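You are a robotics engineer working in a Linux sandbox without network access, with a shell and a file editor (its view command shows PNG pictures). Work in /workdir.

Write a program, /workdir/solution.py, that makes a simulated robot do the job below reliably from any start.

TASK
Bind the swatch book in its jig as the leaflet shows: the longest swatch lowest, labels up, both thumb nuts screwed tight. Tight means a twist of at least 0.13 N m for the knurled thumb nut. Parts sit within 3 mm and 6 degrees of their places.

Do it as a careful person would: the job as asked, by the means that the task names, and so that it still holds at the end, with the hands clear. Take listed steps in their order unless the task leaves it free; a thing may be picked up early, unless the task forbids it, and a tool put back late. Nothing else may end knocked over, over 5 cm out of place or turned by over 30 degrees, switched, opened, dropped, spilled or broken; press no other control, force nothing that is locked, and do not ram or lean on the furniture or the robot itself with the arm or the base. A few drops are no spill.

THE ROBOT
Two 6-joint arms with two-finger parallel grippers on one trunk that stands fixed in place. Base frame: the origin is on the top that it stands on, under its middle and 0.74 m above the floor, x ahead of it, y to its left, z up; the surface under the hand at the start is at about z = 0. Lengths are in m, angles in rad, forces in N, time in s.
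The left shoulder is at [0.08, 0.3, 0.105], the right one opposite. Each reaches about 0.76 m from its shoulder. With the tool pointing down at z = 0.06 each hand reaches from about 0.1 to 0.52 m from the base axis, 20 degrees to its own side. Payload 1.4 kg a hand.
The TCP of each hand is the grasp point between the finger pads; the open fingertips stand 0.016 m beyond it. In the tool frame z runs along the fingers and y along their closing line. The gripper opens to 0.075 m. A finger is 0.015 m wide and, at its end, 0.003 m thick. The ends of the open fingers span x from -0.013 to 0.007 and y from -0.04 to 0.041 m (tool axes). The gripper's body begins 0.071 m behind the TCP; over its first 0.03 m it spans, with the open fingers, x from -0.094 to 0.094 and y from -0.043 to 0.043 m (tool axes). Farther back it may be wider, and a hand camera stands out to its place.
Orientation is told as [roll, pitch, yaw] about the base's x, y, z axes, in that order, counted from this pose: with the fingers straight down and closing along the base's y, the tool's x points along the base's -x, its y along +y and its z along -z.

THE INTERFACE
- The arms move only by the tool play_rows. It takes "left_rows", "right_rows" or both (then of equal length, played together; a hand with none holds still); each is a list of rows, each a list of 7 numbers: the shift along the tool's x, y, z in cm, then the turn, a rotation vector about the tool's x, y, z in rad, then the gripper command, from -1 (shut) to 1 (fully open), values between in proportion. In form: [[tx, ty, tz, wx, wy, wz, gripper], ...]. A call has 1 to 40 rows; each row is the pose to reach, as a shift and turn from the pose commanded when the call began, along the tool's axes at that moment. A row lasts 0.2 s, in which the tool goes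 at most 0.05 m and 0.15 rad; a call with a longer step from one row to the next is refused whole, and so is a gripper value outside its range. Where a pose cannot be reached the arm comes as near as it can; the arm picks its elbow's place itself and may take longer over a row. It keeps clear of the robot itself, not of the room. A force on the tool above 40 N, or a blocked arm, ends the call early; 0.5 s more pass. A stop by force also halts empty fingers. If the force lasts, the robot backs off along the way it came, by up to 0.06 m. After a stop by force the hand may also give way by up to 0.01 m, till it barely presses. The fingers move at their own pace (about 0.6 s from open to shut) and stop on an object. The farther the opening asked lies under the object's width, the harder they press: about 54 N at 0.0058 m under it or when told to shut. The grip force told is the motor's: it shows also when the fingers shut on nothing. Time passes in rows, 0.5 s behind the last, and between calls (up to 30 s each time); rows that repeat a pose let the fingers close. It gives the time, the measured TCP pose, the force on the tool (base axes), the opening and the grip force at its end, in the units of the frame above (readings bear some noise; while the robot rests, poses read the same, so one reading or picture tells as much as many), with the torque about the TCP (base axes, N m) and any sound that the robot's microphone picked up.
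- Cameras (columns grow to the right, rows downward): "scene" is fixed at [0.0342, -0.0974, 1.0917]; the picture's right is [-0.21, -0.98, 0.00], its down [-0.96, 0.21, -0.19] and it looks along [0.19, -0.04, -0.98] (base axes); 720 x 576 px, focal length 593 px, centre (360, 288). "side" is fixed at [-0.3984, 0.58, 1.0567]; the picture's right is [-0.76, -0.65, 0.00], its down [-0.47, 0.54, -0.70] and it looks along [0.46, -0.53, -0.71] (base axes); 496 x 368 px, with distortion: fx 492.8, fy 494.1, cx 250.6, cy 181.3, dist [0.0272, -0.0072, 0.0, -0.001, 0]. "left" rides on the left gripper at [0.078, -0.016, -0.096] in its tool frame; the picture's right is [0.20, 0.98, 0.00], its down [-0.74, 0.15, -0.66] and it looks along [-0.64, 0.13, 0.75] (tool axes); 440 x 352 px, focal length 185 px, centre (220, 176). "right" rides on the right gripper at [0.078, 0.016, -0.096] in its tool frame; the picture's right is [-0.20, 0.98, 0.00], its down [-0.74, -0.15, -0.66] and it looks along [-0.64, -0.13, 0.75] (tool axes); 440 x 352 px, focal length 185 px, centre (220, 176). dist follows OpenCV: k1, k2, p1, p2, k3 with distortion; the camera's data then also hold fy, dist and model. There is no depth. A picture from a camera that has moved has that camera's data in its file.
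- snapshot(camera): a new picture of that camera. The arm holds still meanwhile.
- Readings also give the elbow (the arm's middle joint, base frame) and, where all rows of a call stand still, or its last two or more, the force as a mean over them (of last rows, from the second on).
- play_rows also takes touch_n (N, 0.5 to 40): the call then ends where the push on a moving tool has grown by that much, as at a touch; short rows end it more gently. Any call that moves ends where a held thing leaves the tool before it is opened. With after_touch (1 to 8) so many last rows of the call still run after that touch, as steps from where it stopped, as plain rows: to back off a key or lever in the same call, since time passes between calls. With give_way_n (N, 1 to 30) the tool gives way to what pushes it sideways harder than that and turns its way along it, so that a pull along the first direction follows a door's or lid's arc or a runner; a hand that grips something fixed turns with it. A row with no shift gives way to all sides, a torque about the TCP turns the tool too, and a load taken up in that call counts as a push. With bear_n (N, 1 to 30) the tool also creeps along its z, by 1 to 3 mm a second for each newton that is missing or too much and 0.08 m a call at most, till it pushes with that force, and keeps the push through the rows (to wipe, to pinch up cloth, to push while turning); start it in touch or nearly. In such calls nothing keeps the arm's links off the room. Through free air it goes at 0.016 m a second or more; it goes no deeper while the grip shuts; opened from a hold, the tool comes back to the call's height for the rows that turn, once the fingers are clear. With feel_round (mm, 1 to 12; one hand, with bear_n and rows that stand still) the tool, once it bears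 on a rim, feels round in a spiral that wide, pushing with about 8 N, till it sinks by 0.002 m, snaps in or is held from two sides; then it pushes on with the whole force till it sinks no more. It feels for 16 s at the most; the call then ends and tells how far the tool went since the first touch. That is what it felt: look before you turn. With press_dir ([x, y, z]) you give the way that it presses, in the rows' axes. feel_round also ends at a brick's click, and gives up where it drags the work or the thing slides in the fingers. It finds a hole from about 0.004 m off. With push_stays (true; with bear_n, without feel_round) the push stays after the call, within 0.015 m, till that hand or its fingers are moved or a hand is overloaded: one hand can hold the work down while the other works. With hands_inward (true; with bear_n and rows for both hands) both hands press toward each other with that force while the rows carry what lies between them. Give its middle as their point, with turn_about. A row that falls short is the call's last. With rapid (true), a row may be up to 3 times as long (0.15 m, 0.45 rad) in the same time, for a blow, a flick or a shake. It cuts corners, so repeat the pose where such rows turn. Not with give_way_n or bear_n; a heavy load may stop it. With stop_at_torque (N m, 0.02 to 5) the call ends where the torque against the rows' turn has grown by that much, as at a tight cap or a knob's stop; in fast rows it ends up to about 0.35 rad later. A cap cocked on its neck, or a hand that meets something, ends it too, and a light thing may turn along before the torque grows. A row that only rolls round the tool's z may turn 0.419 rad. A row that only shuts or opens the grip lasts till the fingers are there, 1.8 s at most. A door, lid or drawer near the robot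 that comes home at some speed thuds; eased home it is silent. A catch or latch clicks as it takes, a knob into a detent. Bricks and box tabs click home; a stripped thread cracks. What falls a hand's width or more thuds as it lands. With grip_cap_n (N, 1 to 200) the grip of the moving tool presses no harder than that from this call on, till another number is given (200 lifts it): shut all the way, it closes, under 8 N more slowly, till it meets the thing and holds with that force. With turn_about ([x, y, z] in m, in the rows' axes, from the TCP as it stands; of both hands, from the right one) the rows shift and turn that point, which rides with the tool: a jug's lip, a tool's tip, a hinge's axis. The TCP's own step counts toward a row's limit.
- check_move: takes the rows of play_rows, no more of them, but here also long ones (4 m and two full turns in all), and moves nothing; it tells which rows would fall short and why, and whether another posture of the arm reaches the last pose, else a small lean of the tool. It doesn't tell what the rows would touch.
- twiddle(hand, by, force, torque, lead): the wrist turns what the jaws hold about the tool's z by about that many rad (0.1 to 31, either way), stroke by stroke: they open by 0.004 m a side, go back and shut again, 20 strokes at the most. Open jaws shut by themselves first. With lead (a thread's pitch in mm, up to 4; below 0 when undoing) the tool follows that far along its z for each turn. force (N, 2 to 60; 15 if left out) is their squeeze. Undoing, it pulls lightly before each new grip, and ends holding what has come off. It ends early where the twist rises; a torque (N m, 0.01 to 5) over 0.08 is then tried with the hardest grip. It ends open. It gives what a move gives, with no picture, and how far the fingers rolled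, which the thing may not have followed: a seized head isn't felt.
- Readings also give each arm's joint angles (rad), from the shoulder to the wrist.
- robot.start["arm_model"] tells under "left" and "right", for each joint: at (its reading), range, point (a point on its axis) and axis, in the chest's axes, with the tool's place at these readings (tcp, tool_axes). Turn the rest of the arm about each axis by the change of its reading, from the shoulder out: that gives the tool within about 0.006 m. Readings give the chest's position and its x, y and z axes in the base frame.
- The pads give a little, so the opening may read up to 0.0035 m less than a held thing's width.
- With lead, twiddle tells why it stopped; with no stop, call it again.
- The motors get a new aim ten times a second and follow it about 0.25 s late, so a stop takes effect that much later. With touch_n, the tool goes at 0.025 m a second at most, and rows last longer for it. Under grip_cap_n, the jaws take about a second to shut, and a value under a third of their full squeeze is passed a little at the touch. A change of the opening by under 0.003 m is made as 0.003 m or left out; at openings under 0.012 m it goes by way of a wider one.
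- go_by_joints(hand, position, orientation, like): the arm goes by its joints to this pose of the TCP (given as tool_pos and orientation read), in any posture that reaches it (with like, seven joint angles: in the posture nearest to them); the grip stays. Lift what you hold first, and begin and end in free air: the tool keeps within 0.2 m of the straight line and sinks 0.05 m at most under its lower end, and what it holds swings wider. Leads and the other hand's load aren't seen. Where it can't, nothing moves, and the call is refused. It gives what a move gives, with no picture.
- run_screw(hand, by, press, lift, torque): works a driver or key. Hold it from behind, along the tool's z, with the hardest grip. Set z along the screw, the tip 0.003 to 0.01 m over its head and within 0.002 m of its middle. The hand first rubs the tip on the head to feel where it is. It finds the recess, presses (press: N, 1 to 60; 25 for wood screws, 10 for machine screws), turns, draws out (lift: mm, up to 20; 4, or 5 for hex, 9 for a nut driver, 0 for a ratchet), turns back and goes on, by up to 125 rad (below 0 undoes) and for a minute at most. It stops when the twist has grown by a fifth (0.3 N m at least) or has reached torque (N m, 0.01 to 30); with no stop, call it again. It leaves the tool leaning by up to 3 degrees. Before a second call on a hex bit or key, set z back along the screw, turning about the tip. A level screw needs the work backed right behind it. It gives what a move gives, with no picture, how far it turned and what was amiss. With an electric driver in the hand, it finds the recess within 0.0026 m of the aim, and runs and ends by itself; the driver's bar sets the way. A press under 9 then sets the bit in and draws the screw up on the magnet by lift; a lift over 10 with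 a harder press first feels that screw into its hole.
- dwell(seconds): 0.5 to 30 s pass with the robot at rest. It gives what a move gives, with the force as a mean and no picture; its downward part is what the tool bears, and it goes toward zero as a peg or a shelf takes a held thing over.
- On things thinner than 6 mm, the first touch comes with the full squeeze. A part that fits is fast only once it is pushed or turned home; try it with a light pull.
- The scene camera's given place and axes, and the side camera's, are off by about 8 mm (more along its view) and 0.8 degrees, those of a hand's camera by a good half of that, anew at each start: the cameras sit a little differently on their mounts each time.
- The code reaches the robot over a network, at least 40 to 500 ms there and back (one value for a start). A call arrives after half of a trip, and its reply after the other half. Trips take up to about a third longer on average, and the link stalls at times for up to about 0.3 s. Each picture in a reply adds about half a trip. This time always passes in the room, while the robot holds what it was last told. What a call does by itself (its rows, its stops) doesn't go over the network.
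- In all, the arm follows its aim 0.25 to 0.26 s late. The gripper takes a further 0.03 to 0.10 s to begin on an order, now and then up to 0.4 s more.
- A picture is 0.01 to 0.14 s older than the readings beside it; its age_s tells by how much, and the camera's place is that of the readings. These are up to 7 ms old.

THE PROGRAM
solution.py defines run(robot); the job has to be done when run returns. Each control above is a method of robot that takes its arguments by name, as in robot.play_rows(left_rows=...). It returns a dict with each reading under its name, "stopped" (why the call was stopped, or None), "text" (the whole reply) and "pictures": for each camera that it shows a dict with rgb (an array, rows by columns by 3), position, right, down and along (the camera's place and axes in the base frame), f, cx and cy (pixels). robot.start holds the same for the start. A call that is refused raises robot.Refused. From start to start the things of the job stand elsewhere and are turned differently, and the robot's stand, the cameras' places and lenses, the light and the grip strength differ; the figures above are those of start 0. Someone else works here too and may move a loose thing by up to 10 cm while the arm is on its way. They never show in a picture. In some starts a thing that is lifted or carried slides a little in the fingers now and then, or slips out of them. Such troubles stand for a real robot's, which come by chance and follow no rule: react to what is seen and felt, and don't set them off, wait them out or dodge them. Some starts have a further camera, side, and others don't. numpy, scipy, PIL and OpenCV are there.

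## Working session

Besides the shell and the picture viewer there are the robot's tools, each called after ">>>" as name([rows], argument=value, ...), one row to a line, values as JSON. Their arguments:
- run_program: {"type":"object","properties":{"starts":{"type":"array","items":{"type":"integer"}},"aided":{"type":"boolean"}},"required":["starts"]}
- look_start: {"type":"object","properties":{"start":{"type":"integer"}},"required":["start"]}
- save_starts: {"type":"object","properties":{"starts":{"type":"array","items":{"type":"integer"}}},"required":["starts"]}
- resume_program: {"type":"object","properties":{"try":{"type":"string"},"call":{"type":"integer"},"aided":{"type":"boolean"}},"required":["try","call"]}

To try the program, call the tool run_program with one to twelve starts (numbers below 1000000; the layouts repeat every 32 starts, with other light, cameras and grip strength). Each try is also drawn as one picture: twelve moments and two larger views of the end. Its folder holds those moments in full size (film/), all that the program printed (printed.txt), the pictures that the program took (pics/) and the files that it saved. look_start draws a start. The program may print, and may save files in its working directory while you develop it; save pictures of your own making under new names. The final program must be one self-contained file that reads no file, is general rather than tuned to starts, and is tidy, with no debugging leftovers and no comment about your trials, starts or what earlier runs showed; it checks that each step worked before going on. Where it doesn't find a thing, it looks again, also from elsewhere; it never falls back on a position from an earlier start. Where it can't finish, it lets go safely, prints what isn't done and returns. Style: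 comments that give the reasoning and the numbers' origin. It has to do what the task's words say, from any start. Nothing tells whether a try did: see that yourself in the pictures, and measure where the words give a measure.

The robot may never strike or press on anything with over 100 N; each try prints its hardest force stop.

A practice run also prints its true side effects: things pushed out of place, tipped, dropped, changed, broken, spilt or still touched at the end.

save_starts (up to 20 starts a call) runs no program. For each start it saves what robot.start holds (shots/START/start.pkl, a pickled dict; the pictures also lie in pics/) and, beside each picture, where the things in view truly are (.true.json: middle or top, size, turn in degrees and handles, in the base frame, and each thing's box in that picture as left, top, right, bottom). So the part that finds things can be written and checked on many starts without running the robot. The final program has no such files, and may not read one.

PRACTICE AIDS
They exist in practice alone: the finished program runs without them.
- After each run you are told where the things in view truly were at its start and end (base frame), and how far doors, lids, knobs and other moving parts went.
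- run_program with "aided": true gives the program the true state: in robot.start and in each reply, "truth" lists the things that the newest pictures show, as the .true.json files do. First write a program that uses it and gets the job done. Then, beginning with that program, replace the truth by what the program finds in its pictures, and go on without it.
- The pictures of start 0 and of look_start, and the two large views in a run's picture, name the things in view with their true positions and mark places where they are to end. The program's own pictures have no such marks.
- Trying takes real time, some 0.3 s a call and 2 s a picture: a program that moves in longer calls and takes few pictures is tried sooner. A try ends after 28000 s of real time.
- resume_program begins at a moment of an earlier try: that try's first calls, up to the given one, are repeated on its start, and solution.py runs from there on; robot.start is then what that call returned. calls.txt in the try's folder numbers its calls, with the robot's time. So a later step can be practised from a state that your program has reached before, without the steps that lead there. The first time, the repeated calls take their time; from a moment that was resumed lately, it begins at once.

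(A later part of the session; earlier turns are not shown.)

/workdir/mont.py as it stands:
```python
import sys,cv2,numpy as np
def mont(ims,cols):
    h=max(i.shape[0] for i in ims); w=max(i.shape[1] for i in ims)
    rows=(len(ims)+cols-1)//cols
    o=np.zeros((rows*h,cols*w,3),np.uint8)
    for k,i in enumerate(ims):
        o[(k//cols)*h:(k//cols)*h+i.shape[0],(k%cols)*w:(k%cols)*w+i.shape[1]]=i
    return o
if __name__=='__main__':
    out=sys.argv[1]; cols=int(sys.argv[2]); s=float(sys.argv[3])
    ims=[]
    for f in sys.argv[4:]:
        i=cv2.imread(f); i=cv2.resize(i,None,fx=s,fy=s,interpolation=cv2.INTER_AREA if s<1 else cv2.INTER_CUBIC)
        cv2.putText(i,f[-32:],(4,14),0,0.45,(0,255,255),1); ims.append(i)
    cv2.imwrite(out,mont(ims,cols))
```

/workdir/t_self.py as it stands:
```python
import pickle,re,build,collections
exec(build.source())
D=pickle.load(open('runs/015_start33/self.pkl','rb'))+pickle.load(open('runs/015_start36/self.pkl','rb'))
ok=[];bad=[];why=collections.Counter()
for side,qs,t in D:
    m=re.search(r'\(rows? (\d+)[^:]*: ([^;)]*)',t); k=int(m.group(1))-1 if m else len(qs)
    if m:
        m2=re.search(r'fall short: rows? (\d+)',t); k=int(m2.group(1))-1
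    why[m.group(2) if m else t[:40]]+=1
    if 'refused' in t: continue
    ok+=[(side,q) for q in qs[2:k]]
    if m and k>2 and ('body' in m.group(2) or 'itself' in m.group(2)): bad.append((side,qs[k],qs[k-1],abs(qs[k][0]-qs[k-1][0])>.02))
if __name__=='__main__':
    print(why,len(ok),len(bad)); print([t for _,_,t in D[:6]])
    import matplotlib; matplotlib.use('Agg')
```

```bash
cd /workdir; cat src/arm.py src/room.py
```

```text
# ---------------------------------------------------------------------------------------------- the arms
class Trouble(Exception):
    """A step went wrong in a way that another try may mend."""


SHOULDER = np.eye(6)[1]


def gravity(axes, places, T):
    """Weight's torque on each joint in N m, from rough link masses: it only has to vary as the true one does."""
    middles = np.array([(places[1] + places[2]) / 2, (places[2] + places[3]) / 2, (places[3] + places[4]) / 2,
                        places[4] + 20 * T[:3, 2], places[4] + T[:3, :3] @ [10, 0, 80]])
    carried = np.triu(np.ones((6, 5)), -1) * [1.4, 1.0, 0.45, 0.4, 0.7]
    lever = carried @ middles - carried.sum(1, keepdims=True) * places
    return 9.81e-3 * (axes[:, 1] * lever[:, 0] - axes[:, 0] * lever[:, 1])


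class Arm:
    """One arm, moved joint by joint, with what is known of its friction and of the errors in its readings."""

    JITTER = np.array([0.5, 0.5, 0.6, 0.7, 0.8, 1.2]) * 1e-3

    def __init__(self, robot, belief, name):
        self.robot, self.belief, self.name = robot, belief, name
        self.side = 1 if name == 'left' else -1
        self.names = self.errors, self.jitter, self.mount = [name + what for what in (' arm', ' jitter', ' camera')]
        # Six errors of the arm's foot, then for each joint its zero, its give under load and half its backlash.
        belief.restart(self.errors, np.r_[np.zeros(18), np.full(6, -0.002)], np.r_[
            5, 5, 5, 0.007, 0.007, 0.001, 0.02, 0.02, 0.02, 0.03, 0.03, 0.06,
            1e-5, 0.001, 0.002, 0.01, 0.01, 0.01, np.full(6, 0.0015)])
        belief.restart(self.jitter, np.zeros(6), self.JITTER)
        belief.restart(self.mount, nominal_mount(self.side), sigmas(4.5, 4.5, 0.006, 0.006))
        # How far each joint's aim has to lead it, downwards and upwards, before friction lets it move.
        self.band = np.outer((-1, 1), (0.009, 0.017, 0.015, 0.02, 0.02, 0.018))
        self.kick = np.full((2, 6), 0.03)
        self.lean, self.greys, self.grip = np.zeros(6), [], 1.0
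        self.q, self.aim, self.held, self.parked = None, None, None, False
        self.read(robot.start)

    def read(self, reply):
        # The joints read to 0.5 mrad, the tool's pose to 0.1 mm and 0.9 mrad: least squares takes the best of both.
        r, side = reply[self.name + '_joint angles'], self.side
        q = np.array([-side * r[0], r[1], r[3] - pi / 2, r[4], side * (r[5] - pi / 2), -side * r[6]])
        turn = Rotation.from_euler('xyz', reply[self.name + '_orientation']).as_matrix()
        axes, places, T = chain(side, q)
        scale = 1 / sigmas(0.1, 0.1, 0.0009, 0.0009)
        J = np.c_[np.cross(axes, T[:3, 3] - places), axes] * scale
        off = difference(pose(turn @ DOWN, 1e3 * np.array(reply[self.name + '_tool_pos'])), T) * scale
        q = q + np.linalg.solve(J @ J.T + np.eye(6) / 0.0005 ** 2, J @ off)
        if self.q is not None:
            self.lean = self.lean_at(q)
            step = np.abs(q - self.q)
            keep = np.exp(-step.max() / 0.15 - step / 0.05)
            self.belief.mean[self.jitter] = self.belief[self.jitter] * keep
            self.belief.loosen(self.jitter, self.JITTER * np.sqrt(1 - keep ** 2), keep)
        self.q, self.reply, self.opening = q, reply, 1e3 * reply[self.name + '_opening']

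    def backlash(self):
        return np.clip(-self.belief[self.errors][18:], 0.001, 0.006)

    def lean_at(self, q):
        """On which flank of its backlash each joint lies (-1 to 1) after a move to q."""
        return np.clip(self.lean + (q - self.q) / self.backlash(), -1, 1)

    def tool(self, q=None, lean=None):
        """Where the tool truly is at these joint readings."""
        q = self.q if q is None else q
        lean = self.lean if lean is None else lean
        errors = self.belief[self.errors]
        give = errors[12:18] * gravity(*chain(self.side, q))
        T = forward(self.side, q + errors[6:12] + give + errors[18:] * lean + self.belief[self.jitter])
        foot = flat(60, 300 * self.side, 0)
        return moved(foot, errors[:6]) @ inv(foot) @ T

    def camera(self):
        return self.tool() @ self.belief[self.mount]

    def solve(self, T, rounds=3):
        """The joint readings at which the tool is truly at T, or None."""
        ideal = inverse(self.side, T)
        if ideal is None:
            return None
        q = ideal - self.belief[self.errors][6:12]
        for _ in range(rounds):
            now = inverse(self.side, self.tool(q))
            if now is None:
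                return None
            q = q + ideal - now
        return q

    def sunk(self, q, depth):
        """q with the shoulder alone turned so that the fingertips go down by depth."""
        for _ in range(4):
            _, places, T = chain(self.side, q)
            lever = (apply(T, [0, 0, 15]) - places[1])[:2] @ [cos(q[0]), sin(q[0])]
            q = q + SHOULDER * depth / 4 / max(lever, 60)
        return q

    def doubt(self, q):
        """Standard deviation of the tool's height at q."""
        return self.belief.spread(lambda: self.tool(q), [self.errors])[1][2, 2] ** 0.5

    def play(self, aims, **options):
        """Plays aims for the joints as rows."""
        for first in range(0, len(aims), 40):
            some = [np.clip(aim, LOW + 0.005, HIGH - 0.005) for aim in aims[first:first + 40]]
            steps = [inv(forward(self.side, self.aim)) @ forward(self.side, aim) for aim in some]
            rows = [[*(D[:3, 3] / 10).tolist(), *rotvec(D[:3, :3]).tolist(), self.grip] for D in steps]
            reply = self.robot.play_rows(**{self.name + '_rows': rows}, **options)
            self.read(reply)
            self.aim = some[-1]
            if reply['stopped'] or 'out of reach' in reply['text']:
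                self.anchor()
                raise Trouble(f'the {self.name} arm was stopped: {reply["stopped"] or "out of reach"}')

    def anchor(self):
        """Rows count from the commanded pose, which no reading tells: a move by joints to a known pose fixes it."""
        self.aim = self.q
        T = forward(self.side, self.q)
        self.read(self.robot.go_by_joints(
            hand=self.name, position=(T[:3, 3] / 1e3).tolist(), like=list(self.reply[self.name + '_joint angles']),
            orientation=Rotation.from_matrix(T[:3, :3] @ DOWN).as_euler('xyz').tolist()))

    def go(self, q, pace=1.0, touching=False, middle=None):
        """Moves all joints evenly to the readings q, or in a bow through the readings middle.

        Each aim leads by the joint's friction, so that the joint gets there."""
        before = self.q
        way = np.sign(q - before) * (np.abs(q - before) > 0.001)
        lead = np.select([way < 0, way > 0], self.band, self.band.mean(0))
        first, last = before + 0.8 * lead + 0.2 * self.band.mean(0), np.where(way, q, before) + lead
        bow = 0 if middle is None else middle - (before + q) / 2
        self.play(self.ramp(self.aim, first, 1.5) + self.ramp(first, last, pace, bow) + [last])
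        note('   go', (q - before) * 1e3, 'miss', (self.q - q) * 1e3, 'lead', lead * 1e3, level=2)  # dev
        if not touching:
            lag, came = self.aim - self.q, (self.q - before) * way > 0.0015
            for joint in np.flatnonzero(way):
                end = int(way[joint] > 0)
                self.band[end, joint] += (0.7 if came[joint] else 1.0) * (lag[joint] - self.band[end, joint])
            self.band = np.clip(self.band, [[-0.045], [0.002]], [[-0.002], [0.045]])

    def nudge(self, step):
        """Turns joints by a few mrad. Under a steady aim they stick and then jump by 7 to 10 mrad, but a kick of one
        row from the middle of the friction band moves them by 0.45 of what it has beyond a threshold."""
        before, way, end = self.q, np.sign(step), ((step > 0).astype(int), np.arange(6))
        rest = before + self.band.mean(0)
        self.play([rest, rest + way * (self.kick[end] + np.abs(step) / 0.45), rest])
        short = np.abs(step) - (self.q - before) * way
        note('   nudge', step[3:] * 1e3, 'came', (self.q - before) * 1e3, 'kick', self.kick[end][3:] * 1e3, level=2)  # dev
        self.kick[end] = np.clip(self.kick[end] + np.abs(way) * np.clip(1.4 * short, -0.008, 0.008), 0.01, 0.06)

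    def ramp(self, a, b, pace, bow=0):
        """Aims from a to b that start and end softly; at pace 1.5 the fastest row is just inside 50 mm and 0.15 rad."""
        poses = [forward(self.side, q) for q in np.linspace(a, b, 9)]
        steps = np.array([difference(A, B) for A, B in zip(poses, poses[1:])])
        size = 8 * max(np.linalg.norm(steps[:, :3], axis=1).max() / 30, np.linalg.norm(steps[:, 3:], axis=1).max() / 0.09)
        count = int(size * pi / 2 / pace) + 1
        shares = (1 - np.cos(pi * np.arange(1, count + 1) / count)) / 2
        return [a + (b - a) * share + 4 * bow * share * (1 - share) for share in shares]

    def open(self, width):
        self.grip = float(np.clip(width / 37.5 - 1, -1, 1))
        self.play([self.aim] * 2)

    def shut(self, force):
        self.grip = -1.0
        self.play([self.aim] * 4, grip_cap_n=force)

    def polar(self, bearing, radius, z, pitch):
        q = inverse(self.side, pose(rot_y(pitch) @ DOWN, (60 + radius, 300 * self.side, z)))
        return np.r_[bearing, q[1:]]

    def tucked(self, bearing):
        """Drawn in over its foot, the arm can swing round inside the table's edges and above all that lies on it."""
        return self.polar(bearing, 190, 160, -0.1)

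    def view(self):
        """A new picture from the hand, with the fingers and the gripper's body marked as hidden."""
        view = View(self.robot.snapshot(camera=self.name)['pictures'][self.name], self.greys)
        T = inv(self.belief[self.mount])
        for hull in Fingers(self.opening).both(Fingers.HULL):
            view.hide(T, hull)
        view.hidden[int(view.pixel(apply(T, [7, 0, -58]))[1]):] = 1
        keep_view(view)  # dev
        return view

    def find_fingers(self):
        """The fingers' outline tells where the camera sits on the hand."""
        view = View(self.robot.snapshot(camera=self.name)['pictures'][self.name], self.greys)
        fingers = Fingers(self.opening)

        def predict():
            return inv(self.belief[self.mount])

        T, S = self.belief.spread(predict, [self.mount])
        points, ways, _ = fingers.outline()
        X = apply(T, points)
        tangent = view.pixel(X + 0.1 * ways @ T[:3, :3].T) - view.pixel(X)
        normal = 2.5 * tangent[:, ::-1] * [-1, 1] / np.linalg.norm(tangent, axis=1, keepdims=True)
        shifts = np.mgrid[-14:15:1.4, -14:15:1.4, -16:17:2.0].reshape(3, -1).T
        uv = view.pixel(X + shifts[:, None])
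        dark = view.likeness([(-0.9, 0, 0)], 0.4)
        shift = shifts[np.abs((lookup(dark, uv + normal) - lookup(dark, uv - normal)).sum(1)).argmax()]
        fit = Fit(view, fingers, moved(T, np.r_[shift, 0, 0, 0]), T, S)
        keep_view(view); note('fingers', self.name, fit.agree)  # dev
        return fit.agree > 0.7 and self.belief.learn(predict, [self.mount], fit)


# ---------------------------------------------------------------------------------------------- the room
FINGER = np.array([[6.6, 0, 15.8], [6.6, 3, 14.4], [0, 1.5, 14.7], [-6.1, 0, 13.6], [-6.1, 3, 13.6], [-13, 2, 6],
                   [7, 5, 4], [-4, 5, 4], [-22, 3, -4], [7, 7.5, -12], [-45, 3, -30], [7, 21, -46], [8, 25, -54]])
BODY = np.vstack([at_height(grid(np.linspace(-94, 94, 9), (-43, -21, 0, 21, 43)), -71),
                  at_height(grid((-94, 0, 94), (-43, 43)), -101), at_height(grid((60, 100), (-38, 38)), -120)])
# The posts stand 60 mm high in the jig, and nothing else within reach is as tall.
CEILING = JIG_TOP + POST_TOP + 6


def gripper_points(opening):
    return np.vstack(Fingers(opening).both(FINGER) + [BODY])


def segment_distance(points, a, b):
    along = np.clip((points - a) @ (b - a) / ((b - a) @ (b - a)), 0, 1)
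    return np.linalg.norm(points - a - along[:, None] * (b - a), axis=1).min()


class Room:
    """Keeps an arm and its load off the leaflet, the wall that it leans on, the camera's pole and the robot."""

    def __init__(self, belief):
        self.belief = belief

    def gap(self, arm, q, shape):
        """The least distance to those things at the readings q, and the height of the shape's lowest point."""
        _, places, _ = chain(arm.side, q)
        T = arm.tool(q)
        points = apply(T, shape)
        links = np.vstack([np.linspace(places[2], places[3], 4), places[4], places[4] + 60 * T[:3, 2]])
        both, radius = np.vstack([points, links]), np.r_[np.zeros(len(points)), np.full(len(links), 40.0)]
        sheet = self.belief[JIG.name] @ self.belief[LEAFLET.name]
        _, across, over = apply(inv(sheet), both).T
        wall = 190 - apply(inv(flat(*sheet[:3, 3], yaw_of(sheet))), both)[:, 0]
        gaps = [(np.minimum(np.maximum(over, np.abs(across) - LEAFLET.half), wall) - radius).min(),
                (np.hypot(*both[:, :2].T) - radius).min() - 45,
                segment_distance(points, places[1], places[2]) - 35]
        gaps += [segment_distance(points, np.array([60, y, 0.0]), np.array([60, y, 105.0])) - 55 for y in (-300, 300)]
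        return min(gaps), points[:, 2].min()

    def allows(self, arm, q, shape, spare=0.06):
        return margin(q) > spare and self.gap(arm, q, shape)[0] > 8

    def lifted(self, arm, q, shape, floor):
        """q raised till the shape is above the floor: straight up while the wrist allows it, then by the shoulder."""
        for _ in range(30):
            short = floor - self.gap(arm, q, shape)[1]
            if short < 0.5:
                break
            higher = inverse(arm.side, raised(forward(arm.side, q), min(short, 12)))
            q = higher if margin(higher) > min(margin(q), 0.08) - 1e-3 else arm.sunk(q, -min(short + 1, 12))
        return q

    def route(self, arm, a, b, shape, floor):
        """Readings to pass on the way from a to b."""
        least = min(12, self.gap(arm, a, shape)[0] - 2, self.gap(arm, b, shape)[0] - 2)

        def free(*stops):
            for p, q in zip(stops, stops[1:]):
                for r in np.linspace(p, q, 3 + int(np.abs((q - p) * [3, 3, 3, 2, 2, 1]).max() / 0.12)):
                    gap, height = self.gap(arm, r, shape)
                    if gap < least or height < floor - 3:
                        return False
            return True

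        if free(a, b):
            return [b]
        rng = np.random.default_rng(0)
        for tries in range(400):
            wide = min(tries / 60, 1)
            vias = [a + (b - a) * np.clip(share + wide * rng.normal(0, 0.5, 6), 0, 1) for share in ([0.5], [0.2, 0.8])[tries % 2]]
            vias = [q - SHOULDER * rng.uniform(0.05, 0.2 + 0.3 * wide) + wide * rng.normal(0, 0.15, 6) for q in vias]
            if min(map(margin, vias)) > 0.05 and free(a, *vias, b):
                return vias + [b]
        raise Trouble('no free way for the arm')


def bare_table(view, camera):
    """A function that tells how far places are from anything that the scene picture shows on the table."""
    xs, ys = np.arange(0, 640, 4.0), np.arange(-720, 720, 4.0)
    uv = view.pixel(apply(inv(camera), at_height(grid(xs, ys), 0)))
    tints = lookup(view.tints, uv).reshape(len(xs), len(ys), 3)
    window = np.ones((3, 3), np.uint8)
    even = (cv2.dilate(tints, window) - cv2.erode(tints, window)).max(2) < 0.14
    grey = (np.abs(tints - [-0.05, 0, 0]) < [0.4, 0.07, 0.09]).all(2)
    bare = np.pad(even & grey & view.shows(uv).reshape(even.shape), 1)
    distance = 4 * cv2.distanceTransform(bare.astype(np.uint8), cv2.DIST_L2, 5)
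    # Only the largest patch is the table: a small one may be the top of something grey.
    _, patches = cv2.connectedComponents((distance > 6).astype(np.uint8))
    distance[patches != np.bincount(patches[patches > 0], minlength=2).argmax()] = 0
    return lambda points: lookup(distance, (points[..., 1::-1] - [ys[0], xs[0]]) / 4 + 1)
```

```bash
cd /workdir; cat src/eyes.py
```

```text
# ---------------------------------------------------------------------------------------------- what is where
def find_near(view, part, T, S, slack, least=0.45):
    """Fits a part that is believed at T (camera frame, covariance S) but may be off by slack along its own axes."""
    own = np.kron(np.eye(2), T[:3, :3])
    wide = 1.5 * S + own @ np.diag(slack ** 2) @ own.T
    rng = np.random.default_rng(0)
    draws = rng.multivariate_normal(np.zeros(6), wide, 1500) * np.linspace(0, 1.4, 1500)[:, None] ** 0.5
    poses = np.tile(T, (len(draws), 1, 1))
    poses[:, :3, :3] = Rotation.from_rotvec(draws[:, 3:]).as_matrix() @ T[:3, :3]
    poses[:, :3, 3] += draws[:, :3]
    spread = np.minimum(np.sqrt(np.diag(own.T @ wide @ own)), sigmas(5, 4, 0.07, 0.07))
    scores, poses = climb(view, part, poses[np.argsort(-score(view, part, poses, 5.0))[:6]], spread)
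    fits = [Fit(view, part, start, T, wide) for start in (T, poses[0])]
    fit = max(fits, key=lambda fit: fit.agree)
    if fit.agree:
        fit.score = score(view, part, fit.T[None], 2.5)[0]
        note('  find', part.name, 'score', scores[0], fit.score, 'agree', fits[0].agree, fits[1].agree, 'off', own.T @ difference(fit.T, T) * [1, 1, 1, 100, 100, 100])  # dev
    return fit if fit.agree > 0.5 and fit.score > least else None


class World:
    """Where the parts are: lying about, in a hand or in the book."""

    def __init__(self, belief):
        self.belief = belief
        self.lying, self.bound, self.misses = [], [], []
        # Parts that may lie on others, the uppermost last. The white swatch has no slot on the rests.
        self.strays = [SWATCHES[-1]]

    def level(self, count=None):
        """Height of the book's top, or of its first parts, over the board's underside."""
        return sum(part.thick for part in self.bound[:count] if part not in NUTS)

    def lose(self, part):
        if part in self.lying:
            self.lying.remove(part)
        self.strays = [other for other in self.strays if other is not part] + [part]

    def in_scene(self, name):
        return inv(self.belief['scene']) @ self.belief[name]

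    def refine(self, view, part):
        T, S = self.belief.spread(lambda: self.in_scene(part.name), ['scene', part.name])
        fit = Fit(view, part, T, T, S, (2, 1.5, 1.5))
        if fit.agree > 0.4:
            self.belief.learn(lambda: self.in_scene(part.name), ['scene', part.name], fit)

    def find_jig(self, view):
        # The task puts the scene camera's errors at 8 mm, more along its view, and 0.8 degrees.
        self.belief.restart('scene', view.T, sigmas(10, 14, 0.016, 0.016))
        found = search(view, view.T, JIG, 0)
        if not found or found[0][0] < 0.55:
            return False
        T = found[0][1]
        T = flat(*T[:2, 3], 0, (yaw_of(T) + pi / 2) % pi - pi / 2)
        self.belief.restart(JIG.name, T, sigmas(40, 0.2, 0.001, 0.3))
        self.refine(view, JIG)
        # The leaflet stands behind the jig, and its pose is kept in the jig's frame.
        starts = [self.in_scene(JIG.name) @ flat(x, y, 6, yaw) @ pose(rot_y(-Leaflet.LEAN))
                  for x, y in grid(range(150, 230, 15), range(-60, 61, 20)) for yaw in (-0.08, 0, 0.08)]
        sheet = climb(view, LEAFLET, np.array(starts), np.array([6, 6, 6, 0.03, 0, 0.03]), tries=20)[1][0]
        self.belief.restart(LEAFLET.name, inv(self.in_scene(JIG.name)) @ sheet, np.zeros(6))
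        note('jig', found[0][0], self.belief[JIG.name][:3, 3], yaw_of(T), 'leaflet', self.belief[LEAFLET.name][:3, 3])  # dev
        return True

    def find_in_scene(self, view, part, on_others=False):
        """Searches the whole table. What is known is left out, unless the part may have fallen on it."""
        shown = view.hidden.copy()
        view.hide(self.in_scene(JIG.name) @ self.belief[LEAFLET.name], LEAFLET.corners())
        for other in self.lying + self.bound[:1]:
            alike = np.linalg.norm(np.subtract(other.colours[0], part.colours[0])) < 0.35
            if not on_others or (alike and other in self.lying):
                view.hide(self.in_scene(other.name), other.corners(POST_TOP if other is BOARD else None), 1)
        stray = part in self.strays
        z = 8 if stray else 0 if part is BOARD or part in NUTS else REST_TOP
        found = search(view, self.belief['scene'], part, z)
        # A place where the hand has already looked in vain counts for less.
        found = [(fits - 0.1 * sum(np.linalg.norm(T[:2, 3] - at) < 25 for missed, at in self.misses if missed is part), T)
                 for fits, T in found]
        fits, T = max(found, key=lambda entry: entry[0], default=(0, None))
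        note('scene', part.name, fits, T[:3, 3] if fits else '', yaw_of(T) if fits else '')  # dev
        if fits > 0.58:
            yaw = yaw_of(T)
            if not part.two_ended:
                # The header and the strip keep the way round that they had on their rest.
                was = yaw_of(self.belief.mean.get(part.name, self.belief[JIG.name]))
                yaw = was + (yaw - was + pi / 2) % pi - pi / 2
            tilt = 0.12 if stray and part not in NUTS else 0.003
            self.belief.restart(part.name, flat(*T[:2, 3], z, yaw), sigmas(40, 8 if stray else 0.3, tilt, 0.3))
            self.refine(view, part)
            self.lying.append(part)
        view.hidden = shown

    def overlap(self, a, b, room):
        A, B = self.belief[a.name], self.belief[b.name]
        return b.covers(B, apply(A, at_height(a.rim, 0)), room).any() or a.covers(A, apply(B, at_height(b.rim, 0)), room).any()

    def lies_on(self, part):
        """A stray part that has to go before this one can be lifted or, for the jig, before it can be used."""
        later = self.strays[self.strays.index(part) + 1:] if part in self.strays else self.strays
        return next((other for other in later[::-1] if other in self.lying and self.overlap(other, part, 3)), None)

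    def in_the_way(self, part, points):
        """A lying part that these points of the gripper would meet."""
        for other in self.lying:
            if other is not part:
                T = self.belief[other.name]
                heights = apply(inv(T), points)[:, 2]
                if (other.covers(T, points, 2) & (heights < other.thick - 2)).any():
                    return other
                if other is BOARD and (POSTS.covers(T, points, 12) & (heights < POST_TOP + 6)).any():
                    return other
        return None

    def from_hand(self, arm, name):
        return (lambda: inv(arm.camera()) @ self.belief[name]), arm.names + [name]

    def hide_strays(self, arm, view, part):
        for other in self.strays:
            if other is not part and other in self.lying:
                view.hide(inv(arm.camera()) @ self.belief[other.name], other.corners())

    def see_lying(self, arm, part):
        view = arm.view()
        predict, names = self.from_hand(arm, part.name)
        slack = sigmas(7, 1, 0.001, 0.001) if part in NUTS else sigmas(7, 2, 0.02, 0.08)
        fit = find_near(view, part, *self.belief.spread(predict, names), slack)
        if not fit:
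            self.misses.append((part, self.belief[part.name][:2, 3]))
            self.lose(part)
            raise Trouble(f'the {part.name} is not where it was')
        if not self.belief.learn(predict, names, fit):
            note('  moved', self.belief.surprise)  # dev
            self.belief.restart(part.name, arm.camera() @ fit.T, sigmas(20, 8, 0.001 if part in NUTS else 0.1, 0.3))
            self.belief.learn(predict, names, fit)

    def see_held(self, arm, view):
        """Measures how the part sits in the fingers, where it may have slid or swung."""
        def predict():
            return inv(self.belief[arm.mount]) @ self.belief['held']

        part, names = arm.held, [arm.mount, 'held']
        self.belief.loosen('held', [0.12, 0.03, 0.08, 0.0005, 0.003, 0.0005])
        slack = np.array([3, 0.3, 2, 0.006, 0.06, 0.006])
        fit = find_near(view, part, *self.belief.spread(predict, names), slack)
        fit = fit or find_near(view, part, *self.belief.spread(predict, names), 4 * slack)
        if fit and not self.belief.learn(predict, names, fit, 16):
            note('  slid', self.belief.surprise)  # dev
            self.belief.loosen('held', slack)
            self.belief.learn(predict, names, fit, np.inf)
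        note('  held', self.belief['held'][:3, 3], rotvec(self.belief['held'][:3, :3] @ DOWN) * 100, self.belief.surprise)  # dev
        for hull in part.hulls():
            view.hide(predict(), hull, 3)
        return fit is not None

    def see_book(self, arm, view):
        """Places the hand against the jig, and the posts in the jig."""
        predict, names = self.from_hand(arm, BOARD.name)
        shown = view.hidden.copy()
        self.hide_strays(arm, view, JIG)
        if self.bound:
            for hull in BOARD.hulls():
                view.hide(predict(), hull, 2)
            for count, part in enumerate(self.bound[1:len(STACK) + 1], 1):
                view.hide(predict() @ flat(0, 0, self.level(count)), part.corners(), 3)
        jig = self.from_hand(arm, JIG.name)
        # A held part leaves too little of the jig in sight for a search, but its long sides still place the hand.
        fit = find_near(view, JIG, *self.belief.spread(*jig), sigmas(1, 1, 0.005, 0.005), 0 if arm.held else 0.45)
        seen = bool(fit) and self.belief.learn(*jig, fit)
        note('  jig', seen, self.belief.surprise)  # dev
        view.hidden = shown
        if self.bound and not arm.held:
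            T, S = self.belief.spread(predict, names)
            shape = Posts(self.level()) if self.bound[1:] else BOARD
            fit = Fit(view, shape, T, T, S + np.diag(sigmas(0.5, 0.3, 0.002, 0.01) ** 2), (3, 2, 1.5))
            if fit.agree > 0.5:
                self.belief.learn(predict, names, fit)
            if fit.agree: note('  posts', fit.agree, self.belief.surprise, difference(inv(self.belief[JIG.name]) @ self.belief[BOARD.name], BOOK_IN_JIG) * [1, 1, 1, 100, 100, 100])  # dev
        return seen
```

```bash
cd /workdir; cat src/job.py
```

```text
# ---------------------------------------------------------------------------------------------- the job
GRIP_FORCE = 25
PARKED = 2.35
# Holes and jig leave 1.1 mm of play, so tries 1.4 mm apart miss no place. Lengthwise the camera errs most.
PECKS = [(0, 0), (1.4, 0), (-1.4, 0), (0.7, 1.2), (-0.7, -1.2), (-0.7, 1.2), (0.7, -1.2), (2.7, 0), (-2.7, 0)]


def grasps(part):
    """Poses of the tool in the part's frame, each with a cost: upright and between the holes is best."""
    for turn in np.arange(12) * pi / 6 if part in NUTS else (0, pi):
        for pitch in np.radians((0, -10, 10, -20, 20, -30)):
            R = rot_z(turn) @ rot_y(pitch) @ DOWN
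            pad, lowest = R @ [0, 0, 12], (FINGER @ R.T)[:, 2].min()
            for rank, x in enumerate(part.grips):
                yield pose(R, (x - pad[0], -pad[1], -part.reach_below - lowest)), 4 * pitch ** 2 + 0.25 * rank


def strain(q):
    """A cost that grows as a joint nears the end of its range."""
    return 4 * max(0.25 - margin(q), 0)


def opening_for(part):
    return min(2 * part.half + 15, 75)


class Job:
    def __init__(self, robot):
        self.robot, self.belief = robot, Belief()
        self.arms = [Arm(robot, self.belief, name) for name in ('left', 'right')]
        self.room, self.world = Room(self.belief), World(self.belief)
        self.greys, self.tried, self.rehearsed = [], [], (None, None)

    # ------------------------------------------------------------------------------------------ getting about
    def shape(self, arm, part=None, in_hand=None):
        """Points on the gripper and on what it holds, in the tool's frame."""
        if part is None and arm.held:
            part, in_hand = arm.held, self.belief['held']
        if part is None:
            return gripper_points(arm.opening)
        return np.vstack([gripper_points(opening_for(part)), apply(in_hand, at_height(part.rim[::4], 0))])

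    def reach(self, arm, T):
        q = arm.solve(T)
        if margin(q) < 0.02:
            raise Trouble(f'the {arm.name} arm cannot take up the pose')
        return q

    def travel(self, arm, q):
        """Takes the arm over everything to a place above q; the other arm goes out of the way first."""
        for other in self.arms:
            if other is not arm:
                self.park(other)
        if arm.parked:
            arm.parked = False
            arm.go(arm.tucked(arm.q[0]), 1.5)
            arm.go(self.tucked_near(arm, q), 1.5)
        shape = self.shape(arm)
        floor = CEILING + min(2.5 * arm.doubt(q), 30)
        start, end = (self.room.lifted(arm, at, shape, floor) for at in (arm.q, q))
        if np.abs(start - arm.q).max() > 0.01:
            arm.go(self.room.lifted(arm, arm.q, shape, self.room.gap(arm, arm.q, shape)[1] + 12), 0.5, True)
            arm.go(start)
        for stop in self.room.route(arm, start, end, shape, floor):
            arm.go(stop, 1.0 if arm.held else 1.4)

    @staticmethod
    def tucked_near(arm, q):
        # Further inwards than 0.6 rad the tucked wrist would come near the camera's pole.
        return arm.tucked(arm.side * max(arm.side * q[0], -0.6))

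    def park(self, arm, bearing=PARKED):
        """Swings the arm aside, out of the scene camera's view and the other arm's way."""
        if arm.parked == bearing:
            return
        if arm.parked or JIG.name not in self.belief.mean:
            arm.go(arm.tucked(arm.q[0]), 1.5)
        else:
            self.travel(arm, self.tucked_near(arm, arm.q))
        arm.parked = True
        arm.go(arm.tucked(arm.side * bearing), 1.5)
        if bearing == PARKED:
            arm.go(arm.polar(arm.side * bearing, 380, 160, -0.2), 1.5)
        arm.parked = bearing

    def overview(self, bearing=PARKED):
        for arm in self.arms:
            self.park(arm, bearing)
        return View(self.robot.snapshot(camera='scene')['pictures']['scene'], self.greys)

    def survey(self, needed):
        """Finds the parts whose places are unknown. The arms hide some of the table, so they shift for more looks."""
        world = self.world
        for bearing in (PARKED, 1.5, 0.3):
            view = self.overview(bearing)
            if JIG.name not in self.belief.mean and not world.find_jig(view):
                continue
            for part in SEARCH_ORDER:
                if part not in world.lying + world.bound:
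                    world.find_in_scene(view, part)
            if needed not in world.lying:
                world.lose(needed)
                world.find_in_scene(view, needed, on_others=True)
            if needed in world.lying:
                return
        raise Trouble(f'the {needed.name} is nowhere to be seen')

    # ------------------------------------------------------------------------------------------ planning
    def book(self):
        return self.belief[BOARD.name] if self.world.bound else self.belief[JIG.name] @ BOOK_IN_JIG

    def places(self, part):
        """Poses in the book's frame at which the part may be brought in, and the height at which it ends."""
        if part is BOARD:
            # The domed pin begins to guide the board a little above the fences.
            return [flat(0, 0, FENCE + 1.2)], 0
        if part in NUTS:
            post = HOLES[sum(other in NUTS for other in self.world.bound)]
            return [flat(*post, POST_TOP, turn) for turn in np.arange(24) * pi / 12], self.world.level()
        return [flat(0, 0, POST_TOP)], self.world.level()

    def binding(self, arm, part, G):
        """The cost of binding the part from the grasp G, and the place to bring it to; None if it can't be done."""
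        if part in NUTS and G[2, 2] > -cos(0.08):
            return None
        places, end = self.places(part)
        shape, options = self.shape(arm, part, inv(G)), []
        for place in places:
            qs = [arm.solve(self.book() @ raised(place, dz) @ G, 1) for dz in (0, end - place[2, 3])]
            if all(self.room.allows(arm, q, shape) for q in qs):
                options.append((max(map(strain, qs)) + (0.3 * abs(qs[0][5]) if part in NUTS else 0), place))
        return min(options, key=lambda option: option[0], default=None)

    def pickings(self, part):
        """The ways to pick the part up, best first: cost, arm, grasp, whether it can go straight on, an obstacle."""
        options = []
        for arm in self.arms:
            fingers = gripper_points(opening_for(part))
            for G, cost in grasps(part):
                T = self.belief[part.name] @ G
                q = arm.solve(T, 1)
                if self.room.allows(arm, q, fingers):
                    obstacle = self.world.in_the_way(part, apply(T, fingers))
                    binding = self.binding(arm, part, G)
                    cost += strain(q) + (cost + binding[0] if binding else 3) + 20 * bool(obstacle)
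                    cost += sum(0.5 for before in self.tried if before[:2] == (part, arm) and np.allclose(before[2], G))
                    options.append((cost + 0.1 * bool(arm.parked), arm, G, bool(binding), obstacle))
        return sorted(options, key=lambda option: option[0])

    def free_spot(self, arm, part, G, clearance):
        """A bare place on the table to lay the part down, from which one of the arms can then bind it."""
        ends = [(2 * cost + binding[0], other, H) for other in self.arms for H, cost in grasps(part)
                if (binding := self.binding(other, part, H))]
        ends = sorted(ends, key=lambda end: end[0])[:24]
        outline = at_height(np.vstack([part.rim[::2, :2], part.face]), 0)
        middles, options = grid(np.arange(60, 520, 20), np.arange(-560, 561, 20)), []
        known = [(other, self.belief[other.name]) for other in self.world.lying + [JIG] if other is not part]
        for yaw in np.arange(24) * pi / 12:
            points = (outline @ rot_z(yaw).T)[None] + at_height(middles, 0)[:, None]
            room = clearance(points).min(1)
            for other, T in known:
                room[other.covers(T, points.reshape(-1, 3), 14).reshape(len(middles), -1).any(1)] = 0
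            for middle, free in zip(middles[room > 12], room[room > 12]):
                T = flat(*middle, 0, yaw)
                q = arm.solve(T @ G, 0)
                if margin(q) > 0.08:
                    cost = strain(q) + 8 / free + np.linalg.norm(middle - self.book()[:2, 3]) / 600
                    onward = [(end + strain(r), other, r) for end, other, H in ends if margin(r := other.solve(T @ H, 0)) > 0.08]
                    options += [(cost + end, T, q, other, r) for end, other, r in onward]
        for _, T, q, other, r in sorted(options, key=lambda option: option[0])[:3000]:
            if self.room.allows(arm, q, self.shape(arm, part, inv(G))) and self.room.allows(other, r, gripper_points(75), 0.08):
                return T
        return None

    # ------------------------------------------------------------------------------------------ fine moves
    def approach(self, arm, goal, frame, guides, gaps, look, tolerance):
        """Brings a frame that rides with the tool to gaps[-1] above its goal, so that the shoulder alone lands it there.

        The big joints stick and then jump by millimetres. So the wrist takes out the last error, and the landing
        is left to one joint while friction holds the other five."""
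        def miss(q):
            lean = np.where(SHOULDER, 1, arm.lean)
            for _ in range(3):
                off = apply(inv(goal()) @ arm.tool(q, lean) @ frame(), guides) - guides
                q = arm.sunk(q, off[:, 2].mean())
            return off[:, :2].ravel()

        def step_to(gap):
            arm.go(arm.sunk(self.reach(arm, goal() @ inv(frame())), -gap), 0.6)

        for gap in gaps:
            step_to(gap)
            look()
        for _ in range(3):
            moved_by = np.abs(miss(arm.q)).max()
            for _ in range(10):
                error = miss(arm.q)
                note('  trim', error, 'h', self.height(arm, goal(), frame()))  # dev
                if np.abs(error).max() < tolerance:
                    break
                slope = np.array([miss(arm.q + 0.01 * way) - error for way in np.eye(6)[3:]]).T / 0.01
                step = np.linalg.solve(slope.T @ slope + 20 * np.eye(3), -slope.T @ error)
                if np.abs(step[:2]).max() > 0.025 or abs(self.height(arm, goal(), frame()) - gaps[-1]) > 0.5 * gaps[-1]:
                    step_to(gaps[-1])
                    continue
                wanted = np.abs(step) * np.abs(slope).max(0) > 0.45 * tolerance
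                step += arm.backlash()[3:] * (np.sign(step) - arm.lean[3:])
                arm.nudge(np.r_[0, 0, 0, wanted * np.clip(step, -0.016, 0.016)])
            if moved_by < max(tolerance, 1.2):
                break
            look()

    @staticmethod
    def height(arm, goal, frame):
        return (inv(goal) @ arm.tool() @ frame)[2, 3]

    def sink(self, arm, goal, frame, depth):
        """Lowers the frame by the shoulder to depth under its goal; tells how far it fell short. The arm gives
        about 0.6 N a millimetre, so meeting something on the way is gentle."""
        arm.go(arm.sunk(arm.q, self.height(arm, goal, frame) + depth), 0.3, True)
        return self.height(arm, goal, frame) + depth

    # ------------------------------------------------------------------------------------------ handling
    def pick(self, arm, part, G):
        def goal():
            return self.belief[part.name] @ flat(*(G @ [0, 0, 12, 1])[:2], 0)

        def look():
            self.world.see_lying(arm, part)

        frame = inv(G) @ flat(*(G @ [0, 0, 12, 1])[:2], 0)
        self.tried.append((part, arm, G))
        self.travel(arm, self.reach(arm, self.belief[part.name] @ G))
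        arm.open(opening_for(part))
        look()
        guides = np.zeros((1, 3)) if part in NUTS else at_height(HOLES, 0)
        self.approach(arm, goal, lambda: frame, guides, (part.thick + 28, part.thick + 8), look, 1.2)
        short = self.sink(arm, goal(), frame, 0)
        if short > 1:
            short = self.sink(arm, goal(), frame, short)- short
        note('  down, short', short)  # dev
        arm.shut(GRIP_FORCE)
        note('  shut', arm.opening, arm.reply[arm.name + '_grasp_force'])  # dev
        # The pads give by up to 3.5 mm.
        if not -4 < arm.opening - 2 * part.half < 2:
            arm.open(opening_for(part))
            raise Trouble(f'the fingers missed the {part.name}')
        # The fingers centre the part and turn it square to them, but they leave its tilt as it is.
        held = inv(arm.tool()) @ self.belief[part.name]
        turn = rotvec(held[:3, :3] @ G[:3, :3])
        held = pose(rot(turn - held[:3, 2] * (held[:3, 2] @ turn)) @ G[:3, :3].T, held[:3, 3] * [1, 0, 1])
        self.belief.restart('held', held, np.array([0.8, 0.4, 0.8, 0.008, 0.02, 0.001 if part in NUTS else 0.01]))
        arm.held = part
        self.world.lying.remove(part)
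        self.look_at_held(arm)

    def look_at_held(self, arm):
        view = arm.view()
        if not self.world.see_held(arm, view):
            raise Trouble(f'the {arm.held.name} is not to be seen in the fingers')
        return view

    def let_go(self, arm):
        part, arm.held = arm.held, None
        arm.open(opening_for(part))

    def lay_down(self, arm, spot):
        part = arm.held
        self.travel(arm, self.reach(arm, spot @ inv(self.belief['held'])))
        self.look_at_held(arm)
        held = self.belief['held']
        q = self.reach(arm, spot @ inv(held))
        gap = 6 + min(2.5 * arm.doubt(q), 15)
        arm.go(arm.sunk(q, -gap), 0.6)
        for depth in np.arange(4 - gap, gap + 8, 4):
            if self.sink(arm, spot, held, depth) > 3.5:
                break
        T = arm.tool() @ held
        note('  laid', T[:3, 3], 'depth', depth)  # dev
        self.let_go(arm)
        self.belief.restart(part.name, flat(*T[:2, 3], 0, yaw_of(T)), sigmas(5, 0.2, 0.002, 0.05))
        self.world.lying.append(part)
        if part in self.world.strays:
            self.world.strays.remove(part)

    def over_book(self, arm, place, gaps, tolerance):
        def look():
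            self.world.see_book(arm, self.look_at_held(arm))

        self.approach(arm, lambda: self.book() @ place, lambda: self.belief['held'], arm.held.guides, gaps, look, tolerance)

    def look_at_book(self, arm, T):
        """A held part hides the posts. So the empty hand measures them from the pose in which it will bring the part."""
        q = arm.sunk(self.reach(arm, self.book() @ T), -8)
        arm.go(q, 0.6)
        view = arm.view()
        self.rehearsed = arm, T
        return view

    def rehearse(self, arm, T):
        if self.rehearsed[0] is arm and np.abs(difference(T, self.rehearsed[1]) / sigmas(8, 8, 0.05, 0.1)).max() < 1:
            return
        self.travel(arm, self.reach(arm, self.book() @ T))
        arm.open(75)
        self.world.see_book(arm, arm.view())
        self.world.see_book(arm, self.look_at_book(arm, T))

    def straight(self, arm, T, pace):
        """Moves the tool along a straight line."""
        now = arm.tool()
        arm.go(self.reach(arm, T), pace, True, self.reach(arm, moved(now, difference(T, now) / 2)))

    def lower(self, arm, place, end):
        """Straight down to the height end; tells how far it fell short."""
        held = self.belief['held']
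        self.straight(arm, self.book() @ raised(place, end - place[2, 3]) @ inv(held), 0.4)
        note('  lower', end, difference(inv(self.book()) @ arm.tool() @ held, raised(place, end - place[2, 3])) * [1, 1, 1, 100, 100, 100])  # dev
        return self.height(arm, self.book(), held) - end

    def tips_below(self):
        return max(-apply(inv(self.belief['held']), FINGER)[:, 2].min(), 0)

    def enter(self, arm, place, gap):
        """Gets the held part over the posts' tips, or the board into the jig. Where it lands on top, it tries beside."""
        def depth():
            return -apply(inv(self.book() @ place) @ arm.tool() @ self.belief['held'], arm.held.guides)[:, 2].max()

        self.travel(arm, self.reach(arm, self.book() @ place @ inv(self.belief['held'])))
        for x, y in PECKS:
            self.over_book(arm, flat(x, y, 0) @ place, (gap,), 0.35)
            for push in (6, 9):
                self.sink(arm, self.book() @ place, self.belief['held'], push)
                if depth() > 3.5:
                    break
            note('  enter', x, y, 'depth', depth(), 'at', difference(inv(self.book()) @ arm.tool() @ self.belief['held'], place) * [1, 1, 1, 100, 100, 100], 'F', arm.reply[arm.name + '_ft_force'])  # dev
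            self.look_at_held(arm)
            if depth() > 3:
                return
            note('MISS', arm.held.name, x, y, depth(), level=0)  # dev
            self.sink(arm, self.book() @ place, self.belief['held'], -gap)
        raise Trouble(f'the {arm.held.name} does not go in')

    def put_in(self, arm, place):
        part, level = arm.held, self.world.level()
        self.enter(arm, place, 8 if part is BOARD else 5)
        short = self.lower(arm, place, level + self.tips_below() + 1)
        T = place @ inv(self.belief['held'])
        self.let_go(arm)
        self.straight(arm, raised(arm.tool(), 12), 0.5)
        view = self.look_at_book(arm, T)
        predict, names = self.world.from_hand(arm, BOARD.name if self.world.bound else JIG.name)
        T, S = self.belief.spread(predict, names)
        T = T @ (flat(0, 0, level) if self.world.bound else BOOK_IN_JIG)
        fit = find_near(view, part, T, S, sigmas(1.5, 2, 0.03, 0.03))
        off = difference(inv(T) @ fit.T, np.eye(4)) if fit else np.full(6, 99)
        note('PUT', part.name, 'short', short, 'off', off * [1, 1, 1, 100, 100, 100], level=0)  # dev
        if part is BOARD:
            self.belief.restart(BOARD.name, self.book(), sigmas(0.7, 0.1, 0.001, 0.005))
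        self.belief.loosen(BOARD.name, sigmas(0.35, 0, 0, 0.002))
        self.world.bound.append(part)
        self.world.see_book(arm, view)

    def screw(self, arm, place):
        raise SystemError('nut')

    # ------------------------------------------------------------------------------------------ the steps
    def advance(self, part):
        """One pick and place towards binding the part: it goes into the book or nearer, or something goes aside."""
        world = self.world
        if part not in world.lying:
            self.survey(part)
        wanted = part
        part = world.lies_on(part) or world.lies_on(JIG) or part
        options = self.pickings(part)
        if options and options[0][4]:
            part = options[0][4]
            options = self.pickings(part)
        if not options:
            world.lose(part)
            raise Trouble(f'the {part.name} is out of reach')
        _, arm, G, direct, _ = options[0]
        spot = None
        if part is not wanted or not direct:
            clearance = bare_table(self.overview(), self.belief['scene'])
            for _, arm, G, _, _ in options[:8]:
                if (spot := self.free_spot(arm, part, G, clearance)) is not None:
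                    break
            else:
                raise Trouble(f'there is no room to lay down the {part.name}')
        note('PICK', part.name, arm.name, 'cost', options[0][0], 'G', G[0, 3], np.degrees(asin(-G[0, 2])), 'flip', G[0, 0] > 0, 'spot', '' if spot is None else np.r_[spot[:2, 3], yaw_of(spot)], level=0)  # dev
        if spot is not None:
            self.pick(arm, part, G)
            return self.lay_down(arm, spot)
        place = self.binding(arm, part, G)[1]
        self.rehearse(arm, place @ G)
        self.pick(arm, part, G)
        (self.screw if part in NUTS else self.put_in)(arm, place)

    def recover(self):
        for arm in self.arms:
            if arm.held:
                self.world.lose(arm.held)
                self.let_go(arm)

    def prepare(self):
        for arm in self.arms:
            arm.anchor()
        for arm in self.arms:
            self.park(arm)
            arm.find_fingers()
        self.survey(BOARD)

    def work(self):
        for part in ([BOARD] + STACK + NUTS)[len(self.world.bound):]:
            checkpoint(self, part)  # dev
            for _ in range(8):
                try:
                    self.advance(part)
                except Trouble as trouble:
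                    note('TROUBLE', trouble, level=0)  # dev
                    self.recover()
                if part in self.world.bound:
                    break
            else:
                return
        for arm in self.arms:
            self.park(arm)


def run(robot):
    job = Job(robot)
    job.prepare()
    job.work()
```

```bash
cd /workdir; cat src/dev.py; cat vw.py; cat sub.py; cat t_self3.py; ls runs | tail -30; nproc; free -g
```

```text
# dev hooks
import pickle, time, traceback
NOTES, VIEWS, CALLS, STATES = [], [], [], {}
def fmt(x):
    if isinstance(x, (np.ndarray, list, tuple)): return '[' + ' '.join(fmt(v) for v in np.ravel(x)) + ']'
    if isinstance(x, (float, np.floating)): return f'{x:.2f}' if abs(x) < 2 else f'{x:.1f}'
    return str(x)
def note(*a, level=1):
    NOTES.append((level, len(CALLS), ' '.join(map(fmt, a))))
def keep_view(view):
    VIEWS.append((len(CALLS), view.trace))
ALL = [BOARD] + STACK + NUTS
def pack(x, job):
    if isinstance(x, Part): return ('#part', ALL.index(x))
    if isinstance(x, Arm): return ('#arm', job.arms.index(x))
    if isinstance(x, (list, tuple)): return type(x)(pack(v, job) for v in x)
    if isinstance(x, dict): return {k: pack(v, job) for k, v in x.items() if k not in ('robot', 'belief', 'room', 'world', 'arms', 'pictures', 'truth')}
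    return x
def unpack(x, job):
    if isinstance(x, tuple) and len(x) == 2 and isinstance(x[0], str) and x[0][0] == '#': return (ALL if x[0] == '#part' else job.arms)[x[1]]
    if isinstance(x, (list, tuple)): return type(x)(unpack(v, job) for v in x)
    if isinstance(x, dict): return {k: unpack(v, job) for k, v in x.items()}
    return x
BASE = [0]
def checkpoint(job, part):
    STATES[ALL.index(part) if isinstance(part, Part) else part] = (BASE[0] + len(CALLS), pickle.dumps([pack(o.__dict__, job) for o in (job, job.belief, job.world, *job.arms)]))
def restore(robot, blob):
    state = pickle.loads(blob); robot.start = state[3]['reply']; job = Job(robot)
    for o, d in zip((job, job.belief, job.world, *job.arms), state): o.__dict__.update(unpack(d, job))
    return job
class Recorder:
    def __init__(s, robot): s.r = robot; s.start = robot.start; s.Refused = robot.Refused
    def __getattr__(s, name):
        def call(**kw):
            try: reply = getattr(s.r, name)(**kw)
            except s.r.Refused as e:
                CALLS.append((name, kw, {'refused': str(e)})); raise
            CALLS.append((name, kw, {k: ({c: {a: b for a, b in p.items() if a != 'rgb'} for c, p in v.items()} if k == 'pictures' else v) for k, v in reply.items()}))
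            return reply
        return call
real_run = run
def run(robot):
    try: real_run(Recorder(robot))
    except Exception:
        note('CRASH', traceback.format_exc()[-700:], level=0)
    finally:
        start = {k: v for k, v in robot.start.items() if k != 'pictures'}
        pickle.dump(dict(start=start, calls=CALLS, states=STATES, notes=NOTES, views=[(n, [(t[0].__class__.__name__,) + t[1:] for t in tr]) for n, tr in VIEWS]), open('log.pkl', 'wb'))
        open('notes.txt', 'w').write('\n'.join(f'{l} {n} {t}' for l, n, t in NOTES) + '\n')
        print('calls', len(CALLS), 'troubles', sum(t.startswith('TROUBLE') for _, _, t in NOTES), [t[-150:] for _, _, t in NOTES if t.startswith('CRASH')])
"""vw.py run call... : hand pictures with the fitted edge points"""
import pickle,sys,cv2,glob,numpy as np
from mont import mont
d=glob.glob(f'runs/{sys.argv[1]}*')[0] if '_' in sys.argv[1] else None
L=pickle.load(open(d+'/log.pkl','rb')); ims=[]
args=[a for a in sys.argv[2:] if a.isdigit()]; z=float(next((a[1:] for a in sys.argv[2:] if a[0]=='z'),1.5)); crop=next((eval(a[1:]) for a in sys.argv[2:] if a[0]=='c'),(0,440,0,290)); cols=int(next((a[1:] for a in sys.argv[2:] if a[0]=='n'),3))
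import os
fs=sorted((f for f in glob.glob(d+'/pics/*.png') if not os.path.basename(f).startswith('000')),key=lambda f:int(os.path.basename(f).split('_')[0])); PIC=dict(zip([i+1 for i,c in enumerate(L['calls']) if c[0]=='snapshot'][::-1],fs[::-1]))
for c in map(int,args):
    f=PIC[c]; im=cv2.imread(f)
    if 'scene' in f: im=cv2.resize(im,(440,352),interpolation=cv2.INTER_AREA)
    im=cv2.resize(im,None,fx=z,fy=z,interpolation=cv2.INTER_CUBIC); last={}
    for n,tr in L['views']:
        if n==c and 'raw' not in sys.argv:
            for t in tr:
                if t[0] not in last or t[2].mean()>=last[t[0]][2].mean(): last[t[0]]=t
    for t in last.values():
        for p,o in zip(t[1],t[2]): cv2.circle(im,(int((p[0]+.5)*z),int((p[1]+.5)*z)),1,(0,255,0) if o else (255,0,255),-1)
    im=im[int(crop[2]*z):int(crop[3]*z),int(crop[0]*z):int(crop[1]*z)].copy(); cv2.putText(im,str(c),(3,14),0,.5,(0,0,255),2); ims.append(im)
cv2.imwrite('v/a.png',mont(ims,min(cols,len(ims))))
def sub(path, old, new, count=1):
    s=open(path).read()
    assert s.count(old)>=1, (path, old[:60])
    open(path,'w').write(s.replace(old,new,count))
from t_self import *
im=np.full((900,1800,3),255,np.uint8)
def px(p): return int(700-1.6*p[1]),int(650-1.6*p[0])
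def pz(r,z): return int(1250+1.8*r),int(800-1.8*z)
for side,qb,qo,arc in bad:
    q=(qb+qo)/2; _,pl,T=chain(side,q); M=np.array([1,side,1]); cam=apply(T,[78,-16*side,-96])
    if arc:
        cv2.circle(im,px(T[:3,3]*M),2,(0,0,255),-1); cv2.circle(im,px(cam*M),2,(255,0,0),-1); cv2.circle(im,px(pl[4]*M),2,(0,160,0),-1)
    else:
        R=rot_z(-q[0]); c=R@(cam-[60,300*side,0]); t=R@(T[:3,3]-[60,300*side,0]); e=R@(pl[2]-[60,300*side,0])
        cv2.circle(im,pz(c[0],c[2]),2,(255,0,0) if abs(c[1])<30 else (255,200,150),-1); cv2.circle(im,pz(t[0],t[2]),2,(0,0,255),-1); cv2.circle(im,pz(e[0],e[2]),2,(0,160,0),-1)
for p in ([0,0],[60,300],[60,-300]): cv2.circle(im,px(p),64,(0,0,0),1)
cv2.circle(im,pz(20,105),5,(0,0,0),-1); cv2.line(im,pz(0,0),pz(300,0),(0,0,0))
cv2.imwrite('v/a.png',im)
009_start33
009_start34
009_start35
010_start36
010_start37
010_start42
010_start43
010_start46
010_start47
010_start48
010_start50
010_start55
010_start58
010_start59
010_start62
011_start32
012_start33
012_start36
012_start59
013_start33
013_start36
013_start59
014_start33
014_start36
014_start37
014_start42
014_start50
014_start59
015_start33
015_start36
2
               total        used        free      shared  buff/cache   available
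Mem:               3           0           3           0           0           3
Swap:              0           0           0
```

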